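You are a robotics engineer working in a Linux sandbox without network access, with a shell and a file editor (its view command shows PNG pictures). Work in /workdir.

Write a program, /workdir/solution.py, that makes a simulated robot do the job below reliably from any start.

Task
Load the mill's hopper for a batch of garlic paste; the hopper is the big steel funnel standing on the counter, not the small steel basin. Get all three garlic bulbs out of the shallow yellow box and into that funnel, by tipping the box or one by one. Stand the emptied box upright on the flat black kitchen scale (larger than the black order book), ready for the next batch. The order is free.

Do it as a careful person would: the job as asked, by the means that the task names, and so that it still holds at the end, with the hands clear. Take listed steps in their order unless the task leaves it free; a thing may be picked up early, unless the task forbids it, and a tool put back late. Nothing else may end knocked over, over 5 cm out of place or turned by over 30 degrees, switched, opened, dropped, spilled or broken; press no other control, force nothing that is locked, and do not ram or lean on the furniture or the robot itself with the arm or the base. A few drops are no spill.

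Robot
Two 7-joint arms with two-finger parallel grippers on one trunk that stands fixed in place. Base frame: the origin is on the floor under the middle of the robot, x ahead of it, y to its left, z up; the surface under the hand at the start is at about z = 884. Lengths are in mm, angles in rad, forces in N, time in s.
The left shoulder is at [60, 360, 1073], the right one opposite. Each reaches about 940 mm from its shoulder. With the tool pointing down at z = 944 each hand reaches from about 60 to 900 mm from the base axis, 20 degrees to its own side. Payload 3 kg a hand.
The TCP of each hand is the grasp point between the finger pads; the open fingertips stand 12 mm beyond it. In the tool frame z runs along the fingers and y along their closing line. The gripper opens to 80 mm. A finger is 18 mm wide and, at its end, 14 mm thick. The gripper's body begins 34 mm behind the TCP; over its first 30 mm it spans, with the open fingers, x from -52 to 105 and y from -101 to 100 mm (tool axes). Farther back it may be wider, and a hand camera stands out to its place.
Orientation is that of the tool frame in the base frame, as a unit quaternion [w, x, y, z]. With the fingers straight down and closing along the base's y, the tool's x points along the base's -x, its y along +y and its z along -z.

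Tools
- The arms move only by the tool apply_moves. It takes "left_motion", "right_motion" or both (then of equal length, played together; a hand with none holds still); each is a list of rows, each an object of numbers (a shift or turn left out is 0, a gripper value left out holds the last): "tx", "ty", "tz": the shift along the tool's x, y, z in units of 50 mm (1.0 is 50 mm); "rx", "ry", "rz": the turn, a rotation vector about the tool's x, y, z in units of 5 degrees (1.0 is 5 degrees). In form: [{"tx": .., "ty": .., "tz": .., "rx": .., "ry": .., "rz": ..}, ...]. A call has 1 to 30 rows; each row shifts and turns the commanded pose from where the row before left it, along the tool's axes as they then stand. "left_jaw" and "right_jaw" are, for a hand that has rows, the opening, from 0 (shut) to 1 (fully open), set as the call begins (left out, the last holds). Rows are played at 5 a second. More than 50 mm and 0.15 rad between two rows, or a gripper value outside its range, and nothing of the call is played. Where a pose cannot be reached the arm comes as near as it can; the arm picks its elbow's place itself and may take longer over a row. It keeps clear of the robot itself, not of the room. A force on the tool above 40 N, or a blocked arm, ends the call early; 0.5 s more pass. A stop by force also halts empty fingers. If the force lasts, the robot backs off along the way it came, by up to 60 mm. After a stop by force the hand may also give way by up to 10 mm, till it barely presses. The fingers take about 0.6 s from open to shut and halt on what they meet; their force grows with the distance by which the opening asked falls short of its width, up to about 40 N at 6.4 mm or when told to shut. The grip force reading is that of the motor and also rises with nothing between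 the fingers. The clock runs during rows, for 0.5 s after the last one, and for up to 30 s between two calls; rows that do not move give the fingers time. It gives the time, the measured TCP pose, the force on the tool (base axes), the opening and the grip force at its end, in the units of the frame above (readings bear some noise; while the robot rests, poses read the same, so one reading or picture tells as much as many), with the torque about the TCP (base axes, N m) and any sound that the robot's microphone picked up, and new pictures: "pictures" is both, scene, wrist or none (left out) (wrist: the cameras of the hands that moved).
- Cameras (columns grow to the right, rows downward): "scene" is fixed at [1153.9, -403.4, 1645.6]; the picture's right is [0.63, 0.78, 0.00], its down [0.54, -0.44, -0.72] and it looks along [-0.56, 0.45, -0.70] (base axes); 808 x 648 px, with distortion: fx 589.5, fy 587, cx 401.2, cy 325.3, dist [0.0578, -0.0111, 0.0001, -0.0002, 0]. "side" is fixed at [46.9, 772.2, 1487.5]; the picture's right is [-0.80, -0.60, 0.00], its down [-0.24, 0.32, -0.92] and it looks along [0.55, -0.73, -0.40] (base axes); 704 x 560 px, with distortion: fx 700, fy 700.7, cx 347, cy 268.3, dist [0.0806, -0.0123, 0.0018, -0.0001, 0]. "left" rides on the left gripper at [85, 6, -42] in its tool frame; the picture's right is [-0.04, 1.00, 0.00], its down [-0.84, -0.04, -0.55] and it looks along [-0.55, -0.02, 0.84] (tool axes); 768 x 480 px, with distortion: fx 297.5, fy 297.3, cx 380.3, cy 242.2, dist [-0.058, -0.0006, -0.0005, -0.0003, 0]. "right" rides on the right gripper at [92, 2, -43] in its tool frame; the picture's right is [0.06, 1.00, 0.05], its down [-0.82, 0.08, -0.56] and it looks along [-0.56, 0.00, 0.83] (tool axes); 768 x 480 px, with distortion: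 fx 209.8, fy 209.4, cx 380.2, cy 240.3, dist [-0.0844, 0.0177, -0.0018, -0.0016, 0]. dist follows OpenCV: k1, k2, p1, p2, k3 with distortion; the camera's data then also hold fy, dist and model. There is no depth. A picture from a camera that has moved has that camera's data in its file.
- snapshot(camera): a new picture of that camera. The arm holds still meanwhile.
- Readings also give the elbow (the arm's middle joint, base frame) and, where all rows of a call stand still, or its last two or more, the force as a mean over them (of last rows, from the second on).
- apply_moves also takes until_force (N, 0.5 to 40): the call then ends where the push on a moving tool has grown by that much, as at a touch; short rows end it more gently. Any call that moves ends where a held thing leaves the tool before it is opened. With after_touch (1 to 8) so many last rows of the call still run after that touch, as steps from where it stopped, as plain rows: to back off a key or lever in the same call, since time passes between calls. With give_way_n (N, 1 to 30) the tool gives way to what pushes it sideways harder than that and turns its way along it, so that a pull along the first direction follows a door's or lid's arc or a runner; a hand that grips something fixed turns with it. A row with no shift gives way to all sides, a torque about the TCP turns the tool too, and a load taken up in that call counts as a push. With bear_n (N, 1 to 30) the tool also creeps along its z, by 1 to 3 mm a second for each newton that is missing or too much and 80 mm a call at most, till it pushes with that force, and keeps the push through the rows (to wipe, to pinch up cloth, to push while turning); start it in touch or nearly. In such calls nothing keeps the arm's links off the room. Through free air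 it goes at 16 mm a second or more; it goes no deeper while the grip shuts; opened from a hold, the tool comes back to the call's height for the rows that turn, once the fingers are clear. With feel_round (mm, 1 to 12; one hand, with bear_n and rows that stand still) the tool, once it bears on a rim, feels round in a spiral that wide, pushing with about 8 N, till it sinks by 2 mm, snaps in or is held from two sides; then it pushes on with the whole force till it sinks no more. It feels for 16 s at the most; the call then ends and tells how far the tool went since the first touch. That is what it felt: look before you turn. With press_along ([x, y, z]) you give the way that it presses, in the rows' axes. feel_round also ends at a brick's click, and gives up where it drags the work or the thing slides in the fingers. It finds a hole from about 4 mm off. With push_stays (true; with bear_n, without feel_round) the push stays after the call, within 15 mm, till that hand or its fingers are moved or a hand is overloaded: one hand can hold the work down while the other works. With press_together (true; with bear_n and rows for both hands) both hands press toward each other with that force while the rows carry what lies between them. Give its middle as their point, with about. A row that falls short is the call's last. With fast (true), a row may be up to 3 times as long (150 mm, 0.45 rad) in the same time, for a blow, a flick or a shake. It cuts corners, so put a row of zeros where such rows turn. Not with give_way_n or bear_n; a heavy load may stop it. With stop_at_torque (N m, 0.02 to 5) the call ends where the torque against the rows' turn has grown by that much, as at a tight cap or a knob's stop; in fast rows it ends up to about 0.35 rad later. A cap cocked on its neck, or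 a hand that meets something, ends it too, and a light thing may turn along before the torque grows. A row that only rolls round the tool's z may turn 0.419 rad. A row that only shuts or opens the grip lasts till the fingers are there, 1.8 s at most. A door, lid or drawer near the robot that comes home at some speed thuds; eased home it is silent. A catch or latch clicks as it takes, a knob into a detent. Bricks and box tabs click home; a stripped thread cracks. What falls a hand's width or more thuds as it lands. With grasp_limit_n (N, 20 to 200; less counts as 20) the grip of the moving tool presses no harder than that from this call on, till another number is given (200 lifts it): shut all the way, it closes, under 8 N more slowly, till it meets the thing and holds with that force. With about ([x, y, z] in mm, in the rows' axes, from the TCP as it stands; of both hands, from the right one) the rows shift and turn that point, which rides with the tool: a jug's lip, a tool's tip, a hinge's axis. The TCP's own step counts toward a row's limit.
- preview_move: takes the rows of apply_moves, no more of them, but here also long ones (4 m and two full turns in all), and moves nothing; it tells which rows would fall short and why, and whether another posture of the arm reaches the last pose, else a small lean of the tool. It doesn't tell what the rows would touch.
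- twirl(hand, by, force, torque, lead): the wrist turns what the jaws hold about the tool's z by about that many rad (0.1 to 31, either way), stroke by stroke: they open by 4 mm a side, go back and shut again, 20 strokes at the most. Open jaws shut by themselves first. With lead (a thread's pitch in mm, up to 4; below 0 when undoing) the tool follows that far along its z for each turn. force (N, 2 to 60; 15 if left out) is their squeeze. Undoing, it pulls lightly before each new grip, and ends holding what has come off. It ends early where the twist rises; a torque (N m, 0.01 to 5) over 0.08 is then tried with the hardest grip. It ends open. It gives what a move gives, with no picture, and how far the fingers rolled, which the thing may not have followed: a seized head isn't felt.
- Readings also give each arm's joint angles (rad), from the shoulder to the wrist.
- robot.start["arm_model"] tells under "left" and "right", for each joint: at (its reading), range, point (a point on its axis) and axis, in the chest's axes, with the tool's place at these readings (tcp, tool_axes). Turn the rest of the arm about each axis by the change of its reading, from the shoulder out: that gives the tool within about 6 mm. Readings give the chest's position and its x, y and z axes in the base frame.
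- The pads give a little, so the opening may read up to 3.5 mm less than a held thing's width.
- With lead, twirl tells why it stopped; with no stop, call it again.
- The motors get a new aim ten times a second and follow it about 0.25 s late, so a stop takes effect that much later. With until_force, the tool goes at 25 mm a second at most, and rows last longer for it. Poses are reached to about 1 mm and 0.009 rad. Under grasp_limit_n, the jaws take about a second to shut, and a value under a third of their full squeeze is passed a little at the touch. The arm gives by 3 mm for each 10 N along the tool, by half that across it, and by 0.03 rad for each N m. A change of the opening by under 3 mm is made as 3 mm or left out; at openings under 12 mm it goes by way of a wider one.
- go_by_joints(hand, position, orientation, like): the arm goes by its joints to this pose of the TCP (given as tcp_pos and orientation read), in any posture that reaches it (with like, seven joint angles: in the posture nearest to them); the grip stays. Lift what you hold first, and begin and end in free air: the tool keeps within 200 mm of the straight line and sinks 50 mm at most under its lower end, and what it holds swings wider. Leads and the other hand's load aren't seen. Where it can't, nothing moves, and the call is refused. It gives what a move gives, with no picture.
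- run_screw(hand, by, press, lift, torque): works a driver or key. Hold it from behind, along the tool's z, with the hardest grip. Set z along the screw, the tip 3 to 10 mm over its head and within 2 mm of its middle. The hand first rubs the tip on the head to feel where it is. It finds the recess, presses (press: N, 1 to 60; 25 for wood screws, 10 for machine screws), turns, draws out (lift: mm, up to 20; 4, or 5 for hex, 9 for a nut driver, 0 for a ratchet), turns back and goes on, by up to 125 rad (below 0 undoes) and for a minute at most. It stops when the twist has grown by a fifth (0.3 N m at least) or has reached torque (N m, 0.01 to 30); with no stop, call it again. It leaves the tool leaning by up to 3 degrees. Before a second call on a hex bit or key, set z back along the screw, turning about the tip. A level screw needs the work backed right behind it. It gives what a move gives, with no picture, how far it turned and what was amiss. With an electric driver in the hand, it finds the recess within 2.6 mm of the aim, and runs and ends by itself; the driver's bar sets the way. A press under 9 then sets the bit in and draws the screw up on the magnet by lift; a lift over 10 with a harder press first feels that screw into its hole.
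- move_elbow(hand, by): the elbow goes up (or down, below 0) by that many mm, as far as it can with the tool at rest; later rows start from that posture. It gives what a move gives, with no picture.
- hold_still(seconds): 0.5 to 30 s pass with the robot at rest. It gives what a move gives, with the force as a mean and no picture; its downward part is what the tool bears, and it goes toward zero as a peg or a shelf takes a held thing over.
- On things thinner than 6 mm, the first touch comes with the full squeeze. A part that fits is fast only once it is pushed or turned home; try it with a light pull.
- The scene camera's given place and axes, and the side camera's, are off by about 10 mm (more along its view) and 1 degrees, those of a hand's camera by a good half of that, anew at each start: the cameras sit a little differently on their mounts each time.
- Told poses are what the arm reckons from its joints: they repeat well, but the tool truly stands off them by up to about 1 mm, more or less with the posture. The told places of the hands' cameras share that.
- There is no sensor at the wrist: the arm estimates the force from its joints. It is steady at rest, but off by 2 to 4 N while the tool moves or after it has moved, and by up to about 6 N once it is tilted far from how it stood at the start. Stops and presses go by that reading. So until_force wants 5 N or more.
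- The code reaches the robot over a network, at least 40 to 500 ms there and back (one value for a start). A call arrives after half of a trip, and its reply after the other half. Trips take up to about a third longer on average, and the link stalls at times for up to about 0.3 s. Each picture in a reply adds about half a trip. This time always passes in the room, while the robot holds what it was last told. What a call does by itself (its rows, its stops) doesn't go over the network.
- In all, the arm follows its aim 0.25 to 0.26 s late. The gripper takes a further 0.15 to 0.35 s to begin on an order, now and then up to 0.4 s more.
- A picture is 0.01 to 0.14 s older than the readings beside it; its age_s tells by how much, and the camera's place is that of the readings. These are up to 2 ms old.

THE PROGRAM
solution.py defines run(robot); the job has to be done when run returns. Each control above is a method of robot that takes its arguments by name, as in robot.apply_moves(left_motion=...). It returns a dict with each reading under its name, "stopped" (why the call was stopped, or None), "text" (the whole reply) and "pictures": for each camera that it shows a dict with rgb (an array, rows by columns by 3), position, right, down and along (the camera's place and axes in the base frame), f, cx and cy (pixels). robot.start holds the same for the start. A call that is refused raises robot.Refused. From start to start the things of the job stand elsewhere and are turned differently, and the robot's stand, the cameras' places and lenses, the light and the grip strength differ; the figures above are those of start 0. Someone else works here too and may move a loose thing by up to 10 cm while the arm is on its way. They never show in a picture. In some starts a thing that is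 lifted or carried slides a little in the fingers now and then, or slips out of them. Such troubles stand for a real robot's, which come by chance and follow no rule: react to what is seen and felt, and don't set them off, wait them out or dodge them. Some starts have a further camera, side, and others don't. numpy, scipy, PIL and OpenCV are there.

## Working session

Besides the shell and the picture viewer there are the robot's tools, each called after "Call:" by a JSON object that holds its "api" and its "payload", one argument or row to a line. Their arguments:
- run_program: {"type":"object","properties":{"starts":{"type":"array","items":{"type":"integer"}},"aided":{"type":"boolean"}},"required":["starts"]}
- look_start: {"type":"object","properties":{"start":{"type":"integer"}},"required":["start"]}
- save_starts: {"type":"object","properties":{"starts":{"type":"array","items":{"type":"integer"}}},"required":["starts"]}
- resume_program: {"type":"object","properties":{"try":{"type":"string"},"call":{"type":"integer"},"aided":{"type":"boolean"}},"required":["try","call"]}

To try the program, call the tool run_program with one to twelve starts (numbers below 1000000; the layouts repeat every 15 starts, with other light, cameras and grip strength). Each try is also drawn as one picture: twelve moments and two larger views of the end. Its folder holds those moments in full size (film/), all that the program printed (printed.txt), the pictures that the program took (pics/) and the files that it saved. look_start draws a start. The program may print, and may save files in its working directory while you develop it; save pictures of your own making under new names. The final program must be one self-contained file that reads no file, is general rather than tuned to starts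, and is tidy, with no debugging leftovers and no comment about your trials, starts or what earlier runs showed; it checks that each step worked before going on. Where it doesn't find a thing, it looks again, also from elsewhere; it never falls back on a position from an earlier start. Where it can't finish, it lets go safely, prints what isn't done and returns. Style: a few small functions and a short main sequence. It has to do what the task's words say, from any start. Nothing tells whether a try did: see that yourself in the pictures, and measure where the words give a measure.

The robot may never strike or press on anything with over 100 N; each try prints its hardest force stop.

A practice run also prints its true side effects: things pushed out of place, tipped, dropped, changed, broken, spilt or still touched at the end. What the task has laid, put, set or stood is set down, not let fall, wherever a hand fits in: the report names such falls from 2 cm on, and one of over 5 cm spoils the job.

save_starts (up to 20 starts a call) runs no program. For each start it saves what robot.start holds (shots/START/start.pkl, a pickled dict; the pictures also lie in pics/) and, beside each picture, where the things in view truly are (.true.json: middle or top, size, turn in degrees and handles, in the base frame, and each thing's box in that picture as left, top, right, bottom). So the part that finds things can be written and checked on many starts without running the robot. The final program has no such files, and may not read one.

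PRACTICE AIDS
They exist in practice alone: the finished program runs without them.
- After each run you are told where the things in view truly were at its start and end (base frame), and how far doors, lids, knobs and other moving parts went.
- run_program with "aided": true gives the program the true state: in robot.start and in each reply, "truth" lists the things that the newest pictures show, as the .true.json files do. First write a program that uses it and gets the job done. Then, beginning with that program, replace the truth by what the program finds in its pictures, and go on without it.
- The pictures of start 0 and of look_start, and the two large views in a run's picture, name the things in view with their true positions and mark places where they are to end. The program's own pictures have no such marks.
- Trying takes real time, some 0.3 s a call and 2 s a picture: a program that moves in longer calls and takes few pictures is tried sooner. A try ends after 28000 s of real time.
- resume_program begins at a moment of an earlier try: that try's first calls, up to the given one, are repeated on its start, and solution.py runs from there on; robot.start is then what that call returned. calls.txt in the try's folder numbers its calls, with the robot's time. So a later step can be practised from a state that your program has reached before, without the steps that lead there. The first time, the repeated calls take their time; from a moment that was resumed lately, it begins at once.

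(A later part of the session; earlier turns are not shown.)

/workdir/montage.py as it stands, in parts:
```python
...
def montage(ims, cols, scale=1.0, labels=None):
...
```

Call:
{"api": "run_program", "payload": {
  "starts": [20,21,22,23,24,25]
}}

```text
start 20: the program ran to its end; ended at 196 s after 121 calls; force stops 0; side effects: none; picture: runs/017_start20/film.png
truly, at the start (base frame, mm): garlic bulb middle [807.0, -267.0, 907.0], turned -88.0 degrees; mill hopper middle [773.0, 82.0, 933.0], turned -88.0 degrees; garlic bulb middle [801.0, -127.0, 907.0], turned -88.0 degrees; garlic bulb middle [804.0, -197.0, 907.0], turned -88.0 degrees; yellow food box middle [804.0, -197.0, 893.0], turned 2.0 degrees; kitchen scale middle [480.0, -214.0, 886.0], turned 64.0 degrees; ballpoint pen middle [601.0, 27.0, 882.0], turned -16.0 degrees; kitchen scale tare button middle [581.0, -203.0, 896.0], slid to -0.0 (shut 0.0, open 2.0)
truly, at the end (base frame, mm): garlic bulb middle [765.0, 84.0, 907.0], turned -132.0 degrees; mill hopper middle [773.0, 82.0, 933.0], turned -88.0 degrees; garlic bulb middle [741.0, 72.0, 943.0], turned -101.0 degrees; garlic bulb middle [800.0, 64.0, 930.0], turned -70.0 degrees; yellow food box middle [470.0, -209.0, 911.0], turned -26.0 degrees; kitchen scale middle [480.0, -214.0, 886.0], turned 64.0 degrees; tissue box middle [469.0, 413.0, 921.0], turned -93.0 degrees; dish cloth middle [368.0, -628.0, 895.0], its own corners [[389.0, -529.0, 888.0], [396.0, -648.0, 878.0], [316.0, -734.0, 878.0], [320.0, -521.0, 878.0]], 34% lying open; dish cloth middle [474.0, -461.0, 896.0], its own corners [[376.0, -405.0, 878.0], [443.0, -457.0, 878.0], [514.0, -457.0, 878.0], [496.0, -373.0, 878.0]],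 27% lying open; tissue box middle [495.0, 548.0, 921.0], turned -94.0 degrees; payment notice middle [437.0, 695.0, 926.0], turned -95.0 degrees; ballpoint pen middle [601.0, 328.0, 882.0], turned 0.0 degrees; ballpoint pen middle [586.0, 284.0, 882.0], turned -5.0 degrees; order book cover middle [638.0, 390.0, 886.0], turned to -0.0 degrees (shut 0.0, open 170.0); order book middle [638.0, 390.0, 881.0], turned -92.0 degrees; kitchen scale tare button middle [581.0, -203.0, 896.0], slid to -0.0 (shut 0.0, open 2.0)
truly, parts that move: kitchen scale tare button slides from 0 (shut) to 2 (open) mm: -0 at the start, -0 to -0 on the way, -0 at the end; order book cover turns from 0 (shut) to 170 (open) degrees: -0 at the start, -0 to -0 on the way, -0 at the end
Done.

start 21: the program ran to its end; ended at 214 s after 127 calls; force stops 0; side effects: none; picture: runs/017_start21/film.png
truly, at the start (base frame, mm): garlic bulb middle [812.0, -221.0, 902.0], turned -108.0 degrees; mill hopper middle [788.0, 87.0, 928.0], turned -84.0 degrees; garlic bulb middle [855.0, -88.0, 902.0], turned -108.0 degrees; garlic bulb middle [834.0, -154.0, 902.0], turned -108.0 degrees; yellow food box middle [834.0, -154.0, 888.0], turned -18.0 degrees; kitchen scale middle [500.0, -135.0, 881.0], turned -78.0 degrees; kitchen scale tare button middle [428.0, -207.0, 892.0], slid to -0.0 (shut 0.0, open 2.0); dish cloth middle [532.0, -452.0, 891.0], its own corners [[429.0, -406.0, 873.0], [500.0, -451.0, 873.0], [571.0, -444.0, 873.0], [544.0, -362.0, 873.0]], 27% lying open; ballpoint pen middle [564.0, 301.0, 877.0], turned 1.0 degrees; ballpoint pen middle [575.0, 346.0, 877.0], turned 6.0 degrees; ballpoint pen middle [654.0, 63.0, 877.0], turned -51.0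 degrees; tissue box middle [436.0, 417.0, 916.0], turned -87.0 degrees; order book cover middle [605.0, 412.0, 881.0], turned to -0.0 degrees (shut 0.0, open 170.0); order book middle [605.0, 412.0, 876.0], turned -86.0 degrees
truly, at the end (base frame, mm): garlic bulb middle [781.0, 91.0, 902.0], turned -42.0 degrees; mill hopper middle [788.0, 87.0, 928.0], turned -84.0 degrees; garlic bulb middle [766.0, 117.0, 942.0], turned -8.0 degrees; garlic bulb middle [813.0, 80.0, 929.0], turned -78.0 degrees; yellow food box middle [513.0, -132.0, 906.0], turned 12.0 degrees; kitchen scale middle [500.0, -135.0, 881.0], turned -78.0 degrees; tissue box middle [436.0, 417.0, 916.0], turned -87.0 degrees; tissue box middle [447.0, 554.0, 916.0], turned -88.0 degrees; dish cloth middle [444.0, -629.0, 890.0], its own corners [[455.0, -528.0, 883.0], [474.0, -645.0, 873.0], [403.0, -740.0, 873.0], [385.0, -528.0, 873.0]], 34% lying open; payment notice middle [373.0, 694.0, 921.0], turned -89.0 degrees; dish cloth middle [532.0, -452.0, 891.0], its own corners [[429.0, -406.0, 873.0], [500.0, -451.0, 873.0], [571.0, -444.0, 873.0], [544.0, -362.0, 873.0]], 27% lying open; kitchen scale tare button middle [428.0, -207.0, 892.0], slid to -0.0 (shut 0.0, open 2.0); ballpoint pen middle [575.0, 346.0, 877.0], turned 6.0 degrees; order book cover middle [605.0, 412.0, 881.0], turned to -0.0 degrees (shut 0.0, open 170.0); order book middle [605.0, 412.0, 876.0], turned -86.0 degrees; ballpoint pen middle [564.0, 301.0, 877.0], turned 1.0 degrees
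truly, parts that move: kitchen scale tare button slides from 0 (shut) to 2 (open) mm: -0 at the start, -0 to -0 on the way, -0 at the end; order book cover turns from 0 (shut) to 170 (open) degrees: -0 at the start, -0 to -0 on the way, -0 at the end; top counter drawer slides from 0 (shut) to 460 (open) mm: 0 at the start, 0 to 0 on the way, 0 at the end
Done.

start 22: the program ran to its end; ended at 211 s after 127 calls; force stops 0; side effects: none; picture: runs/017_start22/film.png
truly, at the start (base frame, mm): garlic bulb middle [827.0, -118.0, 906.0], turned -96.0 degrees; mill hopper middle [758.0, 223.0, 932.0], turned -74.0 degrees; garlic bulb middle [841.0, 22.0, 906.0], turned -96.0 degrees; garlic bulb middle [834.0, -48.0, 906.0], turned -96.0 degrees; yellow food box middle [834.0, -48.0, 892.0], turned -6.0 degrees; kitchen scale middle [518.0, -95.0, 885.0], turned -86.0 degrees; kitchen scale tare button middle [437.0, -156.0, 895.0], slid to -0.0 (shut 0.0, open 2.0); ballpoint pen middle [564.0, 149.0, 881.0], turned -57.0 degrees; ballpoint pen middle [522.0, 385.0, 881.0], turned 8.0 degrees; dish cloth middle [578.0, -366.0, 894.0], its own corners [[470.0, -333.0, 877.0], [546.0, -369.0, 877.0], [616.0, -353.0, 877.0], [580.0, -275.0, 877.0]], 27% lying open; ballpoint pen middle [527.0, 431.0, 881.0], turned 13.0 degrees
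truly, at the end (base frame, mm): mill hopper middle [758.0, 223.0, 932.0], turned -74.0 degrees; garlic bulb middle [785.0, 222.0, 931.0], turned -52.0 degrees; garlic bulb middle [721.0, 221.0, 946.0], turned -96.0 degrees; yellow food box middle [530.0, -94.0, 910.0], turned 4.0 degrees; kitchen scale middle [518.0, -95.0, 885.0], turned -86.0 degrees; tissue box middle [380.0, 485.0, 920.0], turned -80.0 degrees; tissue box middle [375.0, 622.0, 920.0], turned -81.0 degrees; dish cloth middle [511.0, -552.0, 893.0], its own corners [[510.0, -451.0, 887.0], [544.0, -565.0, 877.0], [484.0, -667.0, 877.0], [441.0, -459.0, 877.0]], 34% lying open; ballpoint pen middle [527.0, 431.0, 881.0], turned 13.0 degrees; ballpoint pen middle [522.0, 385.0, 881.0], turned 8.0 degrees; order book cover middle [549.0, 501.0, 885.0], turned to -0.0 degrees (shut 0.0, open 170.0); payment notice middle [285.0, 753.0, 925.0], turned -82.0 degrees; order book middle [549.0, 501.0, 880.0], turned -79.0 degrees; dish cloth middle [578.0, -366.0, 894.0], its own corners [[470.0, -333.0, 877.0], [546.0, -369.0, 877.0], [616.0, -353.0, 877.0], [580.0, -275.0, 877.0]], 27% lying open; kitchen scale tare button middle [437.0, -156.0, 895.0], slid to -0.0 (shut 0.0, open 2.0)
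truly, parts that move: kitchen scale tare button slides from 0 (shut) to 2 (open) mm: -0 at the start, -0 to -0 on the way, -0 at the end; order book cover turns from 0 (shut) to 170 (open) degrees: -0 at the start, -0 to -0 on the way, -0 at the end
Done.

start 23: the program ran to its end; ended at 204 s after 126 calls; force stops 0; side effects: none; picture: runs/017_start23/film.png
truly, at the start (base frame, mm): garlic bulb middle [796.0, -172.0, 905.0], turned -99.0 degrees; mill hopper middle [767.0, 172.0, 931.0], turned -101.0 degrees; garlic bulb middle [818.0, -34.0, 905.0], turned -99.0 degrees; garlic bulb middle [807.0, -103.0, 905.0], turned -99.0 degrees; yellow food box middle [807.0, -103.0, 890.0], turned -9.0 degrees; kitchen scale middle [541.0, -169.0, 884.0], turned -77.0 degrees; kitchen scale tare button middle [470.0, -242.0, 894.0], slid to -0.0 (shut 0.0, open 2.0); ballpoint pen middle [584.0, 104.0, 880.0], turned -36.0 degrees; dish cloth middle [494.0, -394.0, 893.0], its own corners [[393.0, -345.0, 876.0], [462.0, -392.0, 876.0], [534.0, -388.0, 876.0], [510.0, -305.0, 876.0]], 27% lying open
truly, at the end (base frame, mm): garlic bulb middle [739.0, 193.0, 943.0], turned -46.0 degrees; mill hopper middle [767.0, 172.0, 931.0], turned -101.0 degrees; garlic bulb middle [760.0, 170.0, 905.0], turned -42.0 degrees; garlic bulb middle [793.0, 169.0, 932.0], turned -74.0 degrees; yellow food box middle [553.0, -166.0, 908.0], turned 13.0 degrees; kitchen scale middle [541.0, -169.0, 884.0], turned -77.0 degrees; tissue box middle [432.0, 477.0, 919.0], turned -89.0 degrees; dish cloth middle [398.0, -568.0, 892.0], its own corners [[414.0, -467.0, 885.0], [428.0, -585.0, 876.0], [353.0, -677.0, 876.0], [344.0, -465.0, 876.0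]], 34% lying open; tissue box middle [449.0, 614.0, 919.0], turned -90.0 degrees; dish cloth middle [494.0, -394.0, 893.0], its own corners [[393.0, -345.0, 876.0], [462.0, -392.0, 876.0], [534.0, -388.0, 876.0], [510.0, -305.0, 876.0]], 27% lying open; kitchen scale tare button middle [470.0, -242.0, 894.0], slid to -0.0 (shut 0.0, open 2.0); ballpoint pen middle [569.0, 401.0, 880.0], turned 4.0 degrees; ballpoint pen middle [557.0, 357.0, 880.0], turned -1.0 degrees; order book cover middle [602.0, 466.0, 884.0], turned to -0.0 degrees (shut 0.0, open 170.0); order book middle [602.0, 466.0, 879.0], turned -88.0 degrees
truly, parts that move: kitchen scale tare button slides from 0 (shut) to 2 (open) mm: -0 at the start, -0 to -0 on the way, -0 at the end; order book cover turns from 0 (shut) to 170 (open) degrees: -0 at the start, -0 to -0 on the way, -0 at the end
Done.

start 24: the program ran to its end; ended at 221 s after 127 calls; force stops 0; side effects: none; picture: runs/017_start24/film.png
truly, at the start (base frame, mm): garlic bulb middle [840.0, -212.0, 916.0], turned -79.0 degrees; mill hopper middle [785.0, 125.0, 942.0], turned -90.0 degrees; garlic bulb middle [813.0, -74.0, 916.0], turned -79.0 degrees; garlic bulb middle [827.0, -143.0, 916.0], turned -79.0 degrees; yellow food box middle [827.0, -143.0, 902.0], turned 11.0 degrees; kitchen scale middle [498.0, -216.0, 896.0], turned -85.0 degrees; kitchen scale tare button middle [417.0, -278.0, 906.0], slid to -0.0 (shut 0.0, open 2.0); ballpoint pen middle [618.0, 55.0, 892.0], turned -45.0 degrees; dish cloth middle [505.0, -425.0, 905.0], its own corners [[406.0, -372.0, 887.0], [473.0, -422.0, 887.0], [545.0, -420.0, 887.0], [524.0, -337.0, 887.0]], 27% lying open
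truly, at the end (base frame, mm): garlic bulb middle [754.0, 136.0, 960.0], turned -24.0 degrees; mill hopper middle [785.0, 125.0, 942.0], turned -90.0 degrees; garlic bulb middle [778.0, 128.0, 917.0], turned -34.0 degrees; garlic bulb middle [810.0, 111.0, 940.0], turned -61.0 degrees; yellow food box middle [510.0, -215.0, 920.0], turned 5.0 degrees; kitchen scale middle [498.0, -216.0, 896.0], turned -85.0 degrees; tissue box middle [474.0, 448.0, 931.0], turned -91.0 degrees; dish cloth middle [404.0, -595.0, 904.0], its own corners [[422.0, -495.0, 897.0], [433.0, -614.0, 887.0], [355.0, -703.0, 887.0], [353.0, -490.0, 887.0]], 34% lying open; tissue box middle [495.0, 584.0, 931.0], turned -92.0 degrees; dish cloth middle [506.0, -425.0, 906.0], its own corners [[406.0, -365.0, 905.0], [473.0, -422.0, 887.0], [545.0, -419.0, 889.0], [548.0, -329.0, 887.0]], 28% lying open; kitchen scale tare button middle [417.0, -278.0, 906.0], slid to -0.0 (shut 0.0, open 2.0); payment notice middle [433.0, 730.0, 935.0], turned -93.0 degrees; ballpoint pen middle [608.0, 367.0, 892.0], turned 2.0 degrees; ballpoint pen middle [594.0, 323.0, 892.0], turned -3.0 degrees; order book cover middle [643.0, 431.0, 895.0], turned to -0.0 degrees (shut 0.0, open 170.0); order book middle [643.0, 431.0, 891.0], turned -90.0 degrees
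truly, parts that move: kitchen scale tare button slides from 0 (shut) to 2 (open) mm: -0 at the start, -0 to -0 on the way, -0 at the end; order book cover turns from 0 (shut) to 170 (open) degrees: -0 at the start, -0 to -0 on the way, -0 at the end
Done.

start 25: the program ran to its end; ended at 273 s after 126 calls; force stops 0; side effects: none; picture: runs/017_start25/film.png
truly, at the start (base frame, mm): garlic bulb middle [845.0, -167.0, 905.0], turned -78.0 degrees; mill hopper middle [787.0, 166.0, 931.0], turned -78.0 degrees; garlic bulb middle [815.0, -30.0, 905.0], turned -78.0 degrees; garlic bulb middle [830.0, -99.0, 905.0], turned -78.0 degrees; yellow food box middle [830.0, -99.0, 891.0], turned 12.0 degrees; kitchen scale middle [495.0, -134.0, 884.0], turned 136.0 degrees; kitchen scale tare button middle [516.0, -34.0, 894.0], slid to -0.0 (shut 0.0, open 2.0); dish cloth middle [554.0, -420.0, 893.0], its own corners [[448.0, -380.0, 876.0], [522.0, -421.0, 876.0], [593.0, -409.0, 876.0], [561.0, -329.0, 876.0]], 27% lying open; ballpoint pen middle [541.0, 334.0, 880.0], turned 5.0 degrees; ballpoint pen middle [670.0, 140.0, 880.0], turned -88.0 degrees; mug middle [759.0, -451.0, 931.0], turned -77.0 degrees
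truly, at the end (base frame, mm): garlic bulb middle [783.0, 166.0, 905.0], turned -12.0 degrees; mill hopper middle [787.0, 166.0, 931.0], turned -78.0 degrees; garlic bulb middle [753.0, 168.0, 945.0], turned -54.0 degrees; garlic bulb middle [815.0, 162.0, 932.0], turned -56.0 degrees; yellow food box middle [484.0, -142.0, 909.0], turned 46.0 degrees; kitchen scale middle [495.0, -134.0, 884.0], turned 136.0 degrees; tissue box middle [405.0, 441.0, 919.0], turned -83.0 degrees; tissue box middle [408.0, 579.0, 919.0], turned -84.0 degrees; dish cloth middle [476.0, -602.0, 892.0], its own corners [[481.0, -500.0, 886.0], [508.0, -616.0, 876.0], [443.0, -715.0, 876.0], [412.0, -505.0, 876.0]], 34% lying open; dish cloth middle [554.0, -420.0, 893.0], its own corners [[448.0, -380.0, 876.0], [522.0, -421.0, 876.0], [593.0, -409.0, 876.0], [561.0, -329.0, 876.0]], 27% lying open; ballpoint pen middle [549.0, 379.0, 880.0], turned 10.0 degrees; order book cover middle [575.0, 447.0, 884.0], turned to -0.0 degrees (shut 0.0, open 170.0); order book middle [575.0, 447.0, 879.0], turned -82.0 degrees; ballpoint pen middle [541.0, 334.0, 880.0], turned 5.0 degrees
truly, parts that move: kitchen scale tare button slides from 0 (shut) to 2 (open) mm: -0 at the start, -0 to -0 on the way, -0 at the end; order book cover turns from 0 (shut) to 170 (open) degrees: -0 at the start, -0 to -0 on the way, -0 at the end; top counter drawer slides from 0 (shut) to 460 (open) mm: 0 at the start, 0 to 0 on the way, 0 at the end
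Done.
```

View /workdir/runs/017_start24/film.png

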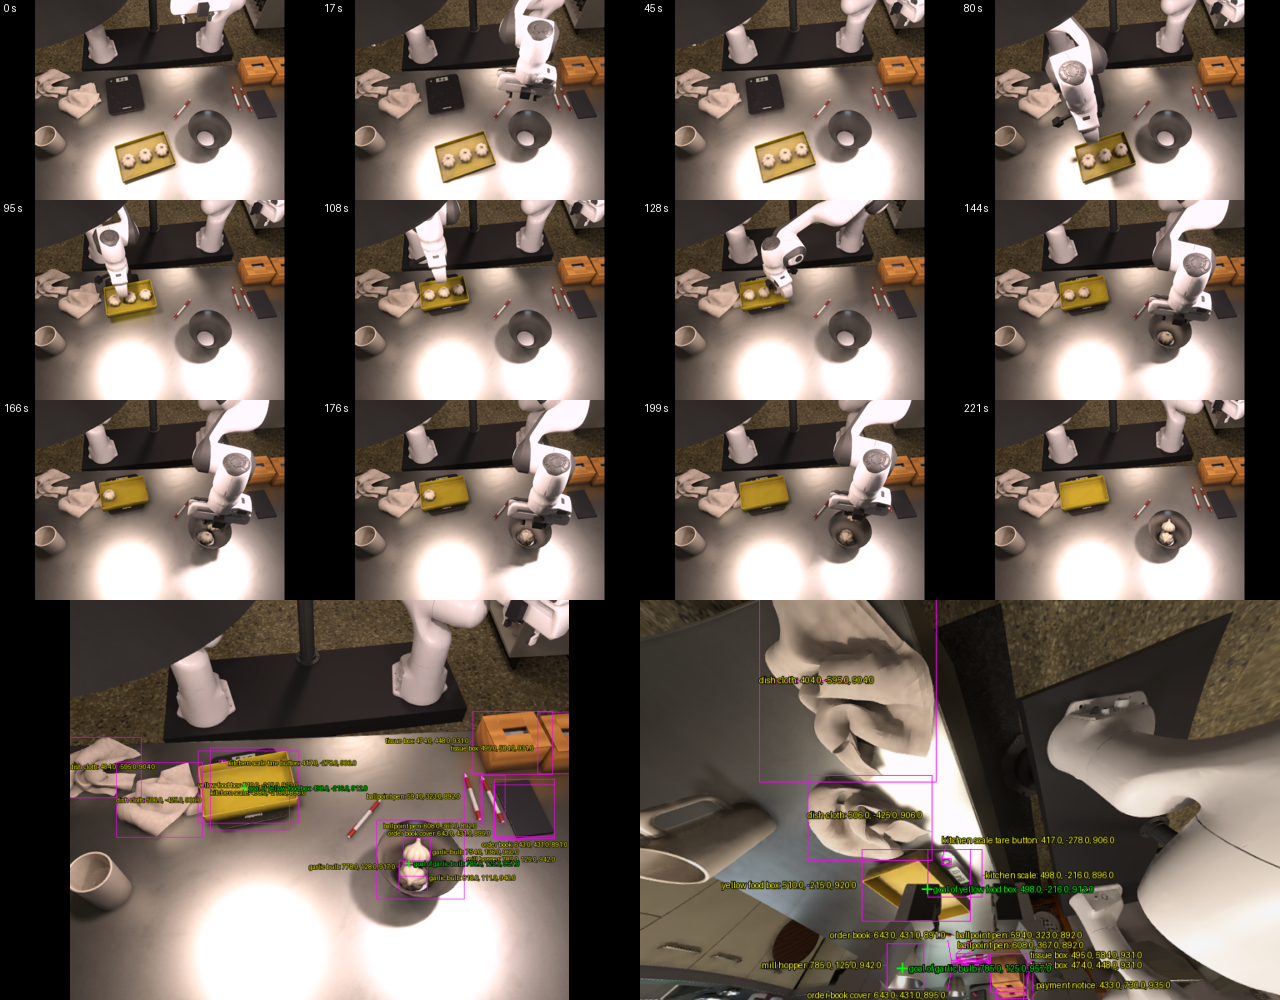

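```bash
cd /workdir; ls runs/017_start22 runs/017_start22/pics | head -100; ls runs/017_start24/film; cat montage.py
```

```text
runs/017_start22:
calls.txt
film
film.png
pics
printed.txt
solution.py

runs/017_start22/pics:
000_left.json
000_left.png
000_right.json
000_right.png
000_scene.json
000_scene.png
000_side.json
000_side.png
004_left.json
004_left.png
006_left.json
006_left.png
009_left.json
009_left.png
012_left.json
012_left.png
014_left.json
014_left.png
018_right.json
018_right.png
021_right.json
021_right.png
023_right.json
023_right.png
026_right.json
026_right.png
028_right.json
028_right.png
031_left.json
031_left.png
032_right.json
032_right.png
033_scene.json
033_scene.png
034_side.json
034_side.png
037_right.json
037_right.png
038_scene.json
038_scene.png
039_side.json
039_side.png
041_right.json
041_right.png
042_scene.json
042_scene.png
043_side.json
043_side.png
049_right.json
049_right.png
050_scene.json
050_scene.png
051_side.json
051_side.png
060_right.json
060_right.png
061_scene.json
061_scene.png
062_side.json
062_side.png
066_left.json
066_left.png
067_scene.json
067_scene.png
068_side.json
068_side.png
070_left.json
070_left.png
071_scene.json
071_scene.png
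072_side.json
072_side.png
080_left.json
080_left.png
081_scene.json
081_scene.png
082_side.json
082_side.png
089_left.json
089_left.png
090_scene.json
090_scene.png
091_side.json
091_side.png
093_left.json
093_left.png
094_scene.json
094_scene.png
095_side.json
095_side.png
097_left.json
00_0s.png
01_17s.png
02_45s.png
03_80s.png
04_95s.png
05_108s.png
06_128s.png
07_144s.png
08_166s.png
09_176s.png
10_199s.png
11_221s.png
import sys, cv2, numpy as np
def montage(ims, cols, scale=1.0, labels=None):
    out=[]
    for i,im in enumerate(ims):
        im=cv2.resize(im,None,fx=scale,fy=scale,interpolation=cv2.INTER_AREA)
        if labels: cv2.putText(im,str(labels[i]),(5,20),0,0.7,(0,255,0),2)
        out.append(im)
    h=max(o.shape[0] for o in out); w=max(o.shape[1] for o in out)
    out=[cv2.copyMakeBorder(o,0,h-o.shape[0],0,w-o.shape[1],cv2.BORDER_CONSTANT) for o in out]
    while len(out)%cols: out.append(np.zeros_like(out[0]))
    return np.vstack([np.hstack(out[i:i+cols]) for i in range(0,len(out),cols)])
```

```bash
cd /workdir; ls runs/017_start22/pics/*.png | tail -14; ls runs/017_start24/pics/*.png | tail -6; python - <<'E'
import cv2,glob
from montage import montage
a=cv2.imread('runs/017_start24/film/00_0s.png');b=cv2.imread('runs/017_start24/film/11_221s.png')
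print(a.shape)
p24=sorted(glob.glob('runs/017_start24/pics/*_right.png')+glob.glob('runs/017_start24/pics/*_left.png'))[-1]
p22=sorted(glob.glob('runs/017_start22/pics/*_left.png'))[-2]
ims=[cv2.resize(a[200:440,0:384],None,fx=2,fy=2),cv2.resize(b[200:440,0:384],None,fx=2,fy=2),cv2.imread(p24),cv2.imread(p22)]
cv2.imwrite('v/chk017.png',montage(ims,2,0.9))
E
```

```text
runs/017_start22/pics/119_scene.png
runs/017_start22/pics/120_side.png
runs/017_start22/pics/122_left.png
runs/017_start22/pics/123_scene.png
runs/017_start22/pics/124_side.png
runs/017_start22/pics/130_left.png
runs/017_start22/pics/131_scene.png
runs/017_start22/pics/132_side.png
runs/017_start22/pics/138_left.png
runs/017_start22/pics/139_scene.png
runs/017_start22/pics/140_side.png
runs/017_start22/pics/142_left.png
runs/017_start22/pics/143_scene.png
runs/017_start22/pics/144_side.png
runs/017_start24/pics/137_left.png
runs/017_start24/pics/138_scene.png
runs/017_start24/pics/139_side.png
runs/017_start24/pics/141_left.png
runs/017_start24/pics/142_scene.png
runs/017_start24/pics/143_side.png
(400, 640, 3)
```

View /workdir/v/chk017.png

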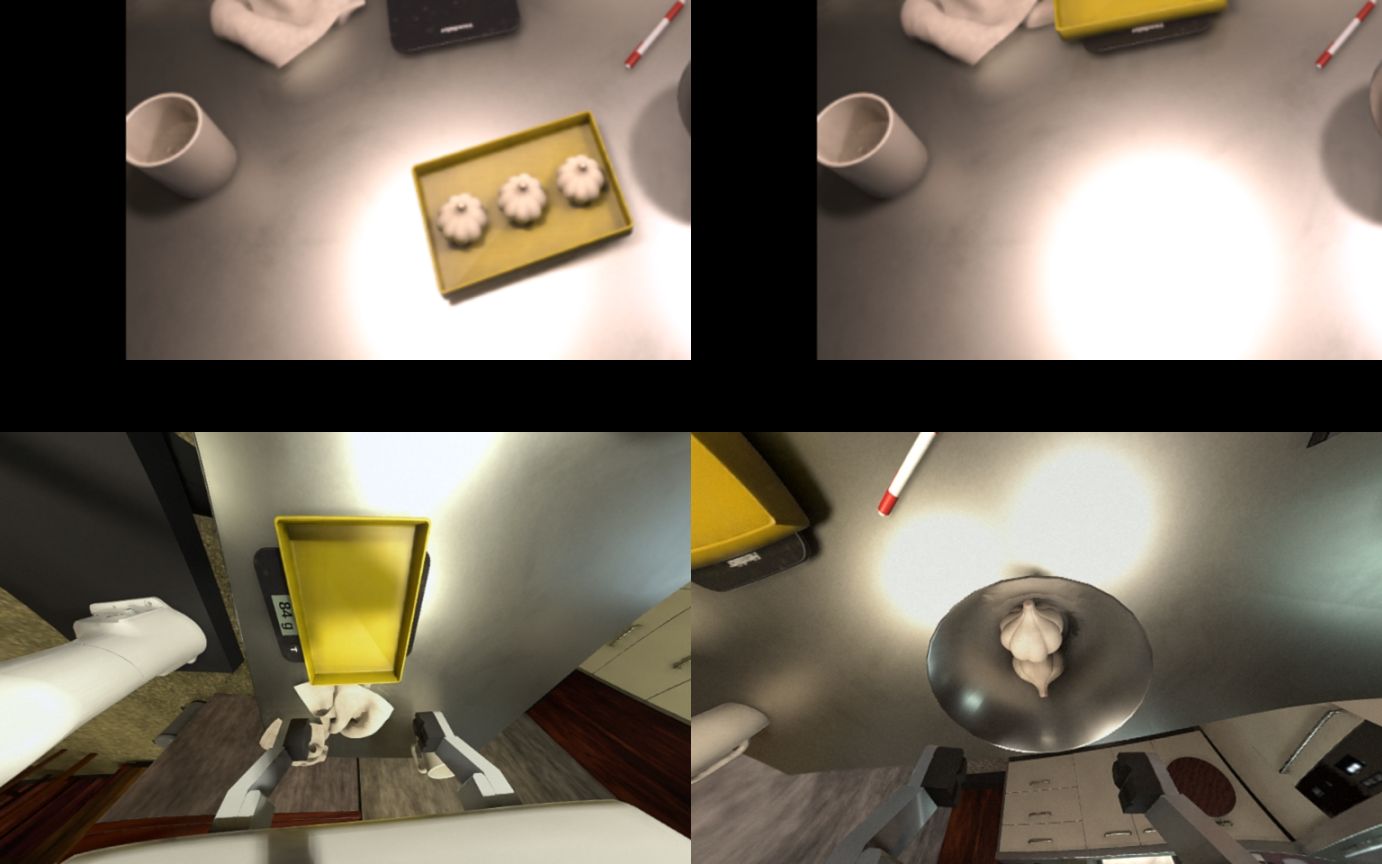

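```bash
cd /workdir; python - <<'E'
import cv2,glob,os
from montage import montage
ps=sorted(glob.glob('runs/017_start24/pics/*_scene.png'))[:8]
ims=[cv2.resize(cv2.imread(p)[220:420,40:400],None,fx=1,fy=1) for p in ps]
m1=montage(ims,4,1.0,[os.path.basename(p)[:3] for p in ps])
ps=sorted(glob.glob('runs/017_start22/pics/*_left.png'))
ps=[p for p in ps if os.path.basename(p)[:3] in ('089','114','115','113','138','142')]
m2=montage([cv2.imread(p) for p in ps],4,360/768,[os.path.basename(p)[:3] for p in ps])
import numpy as np
cv2.imwrite('v/chk017.png',np.vstack([m1,m2]))
E
```

```text
(no output)
```

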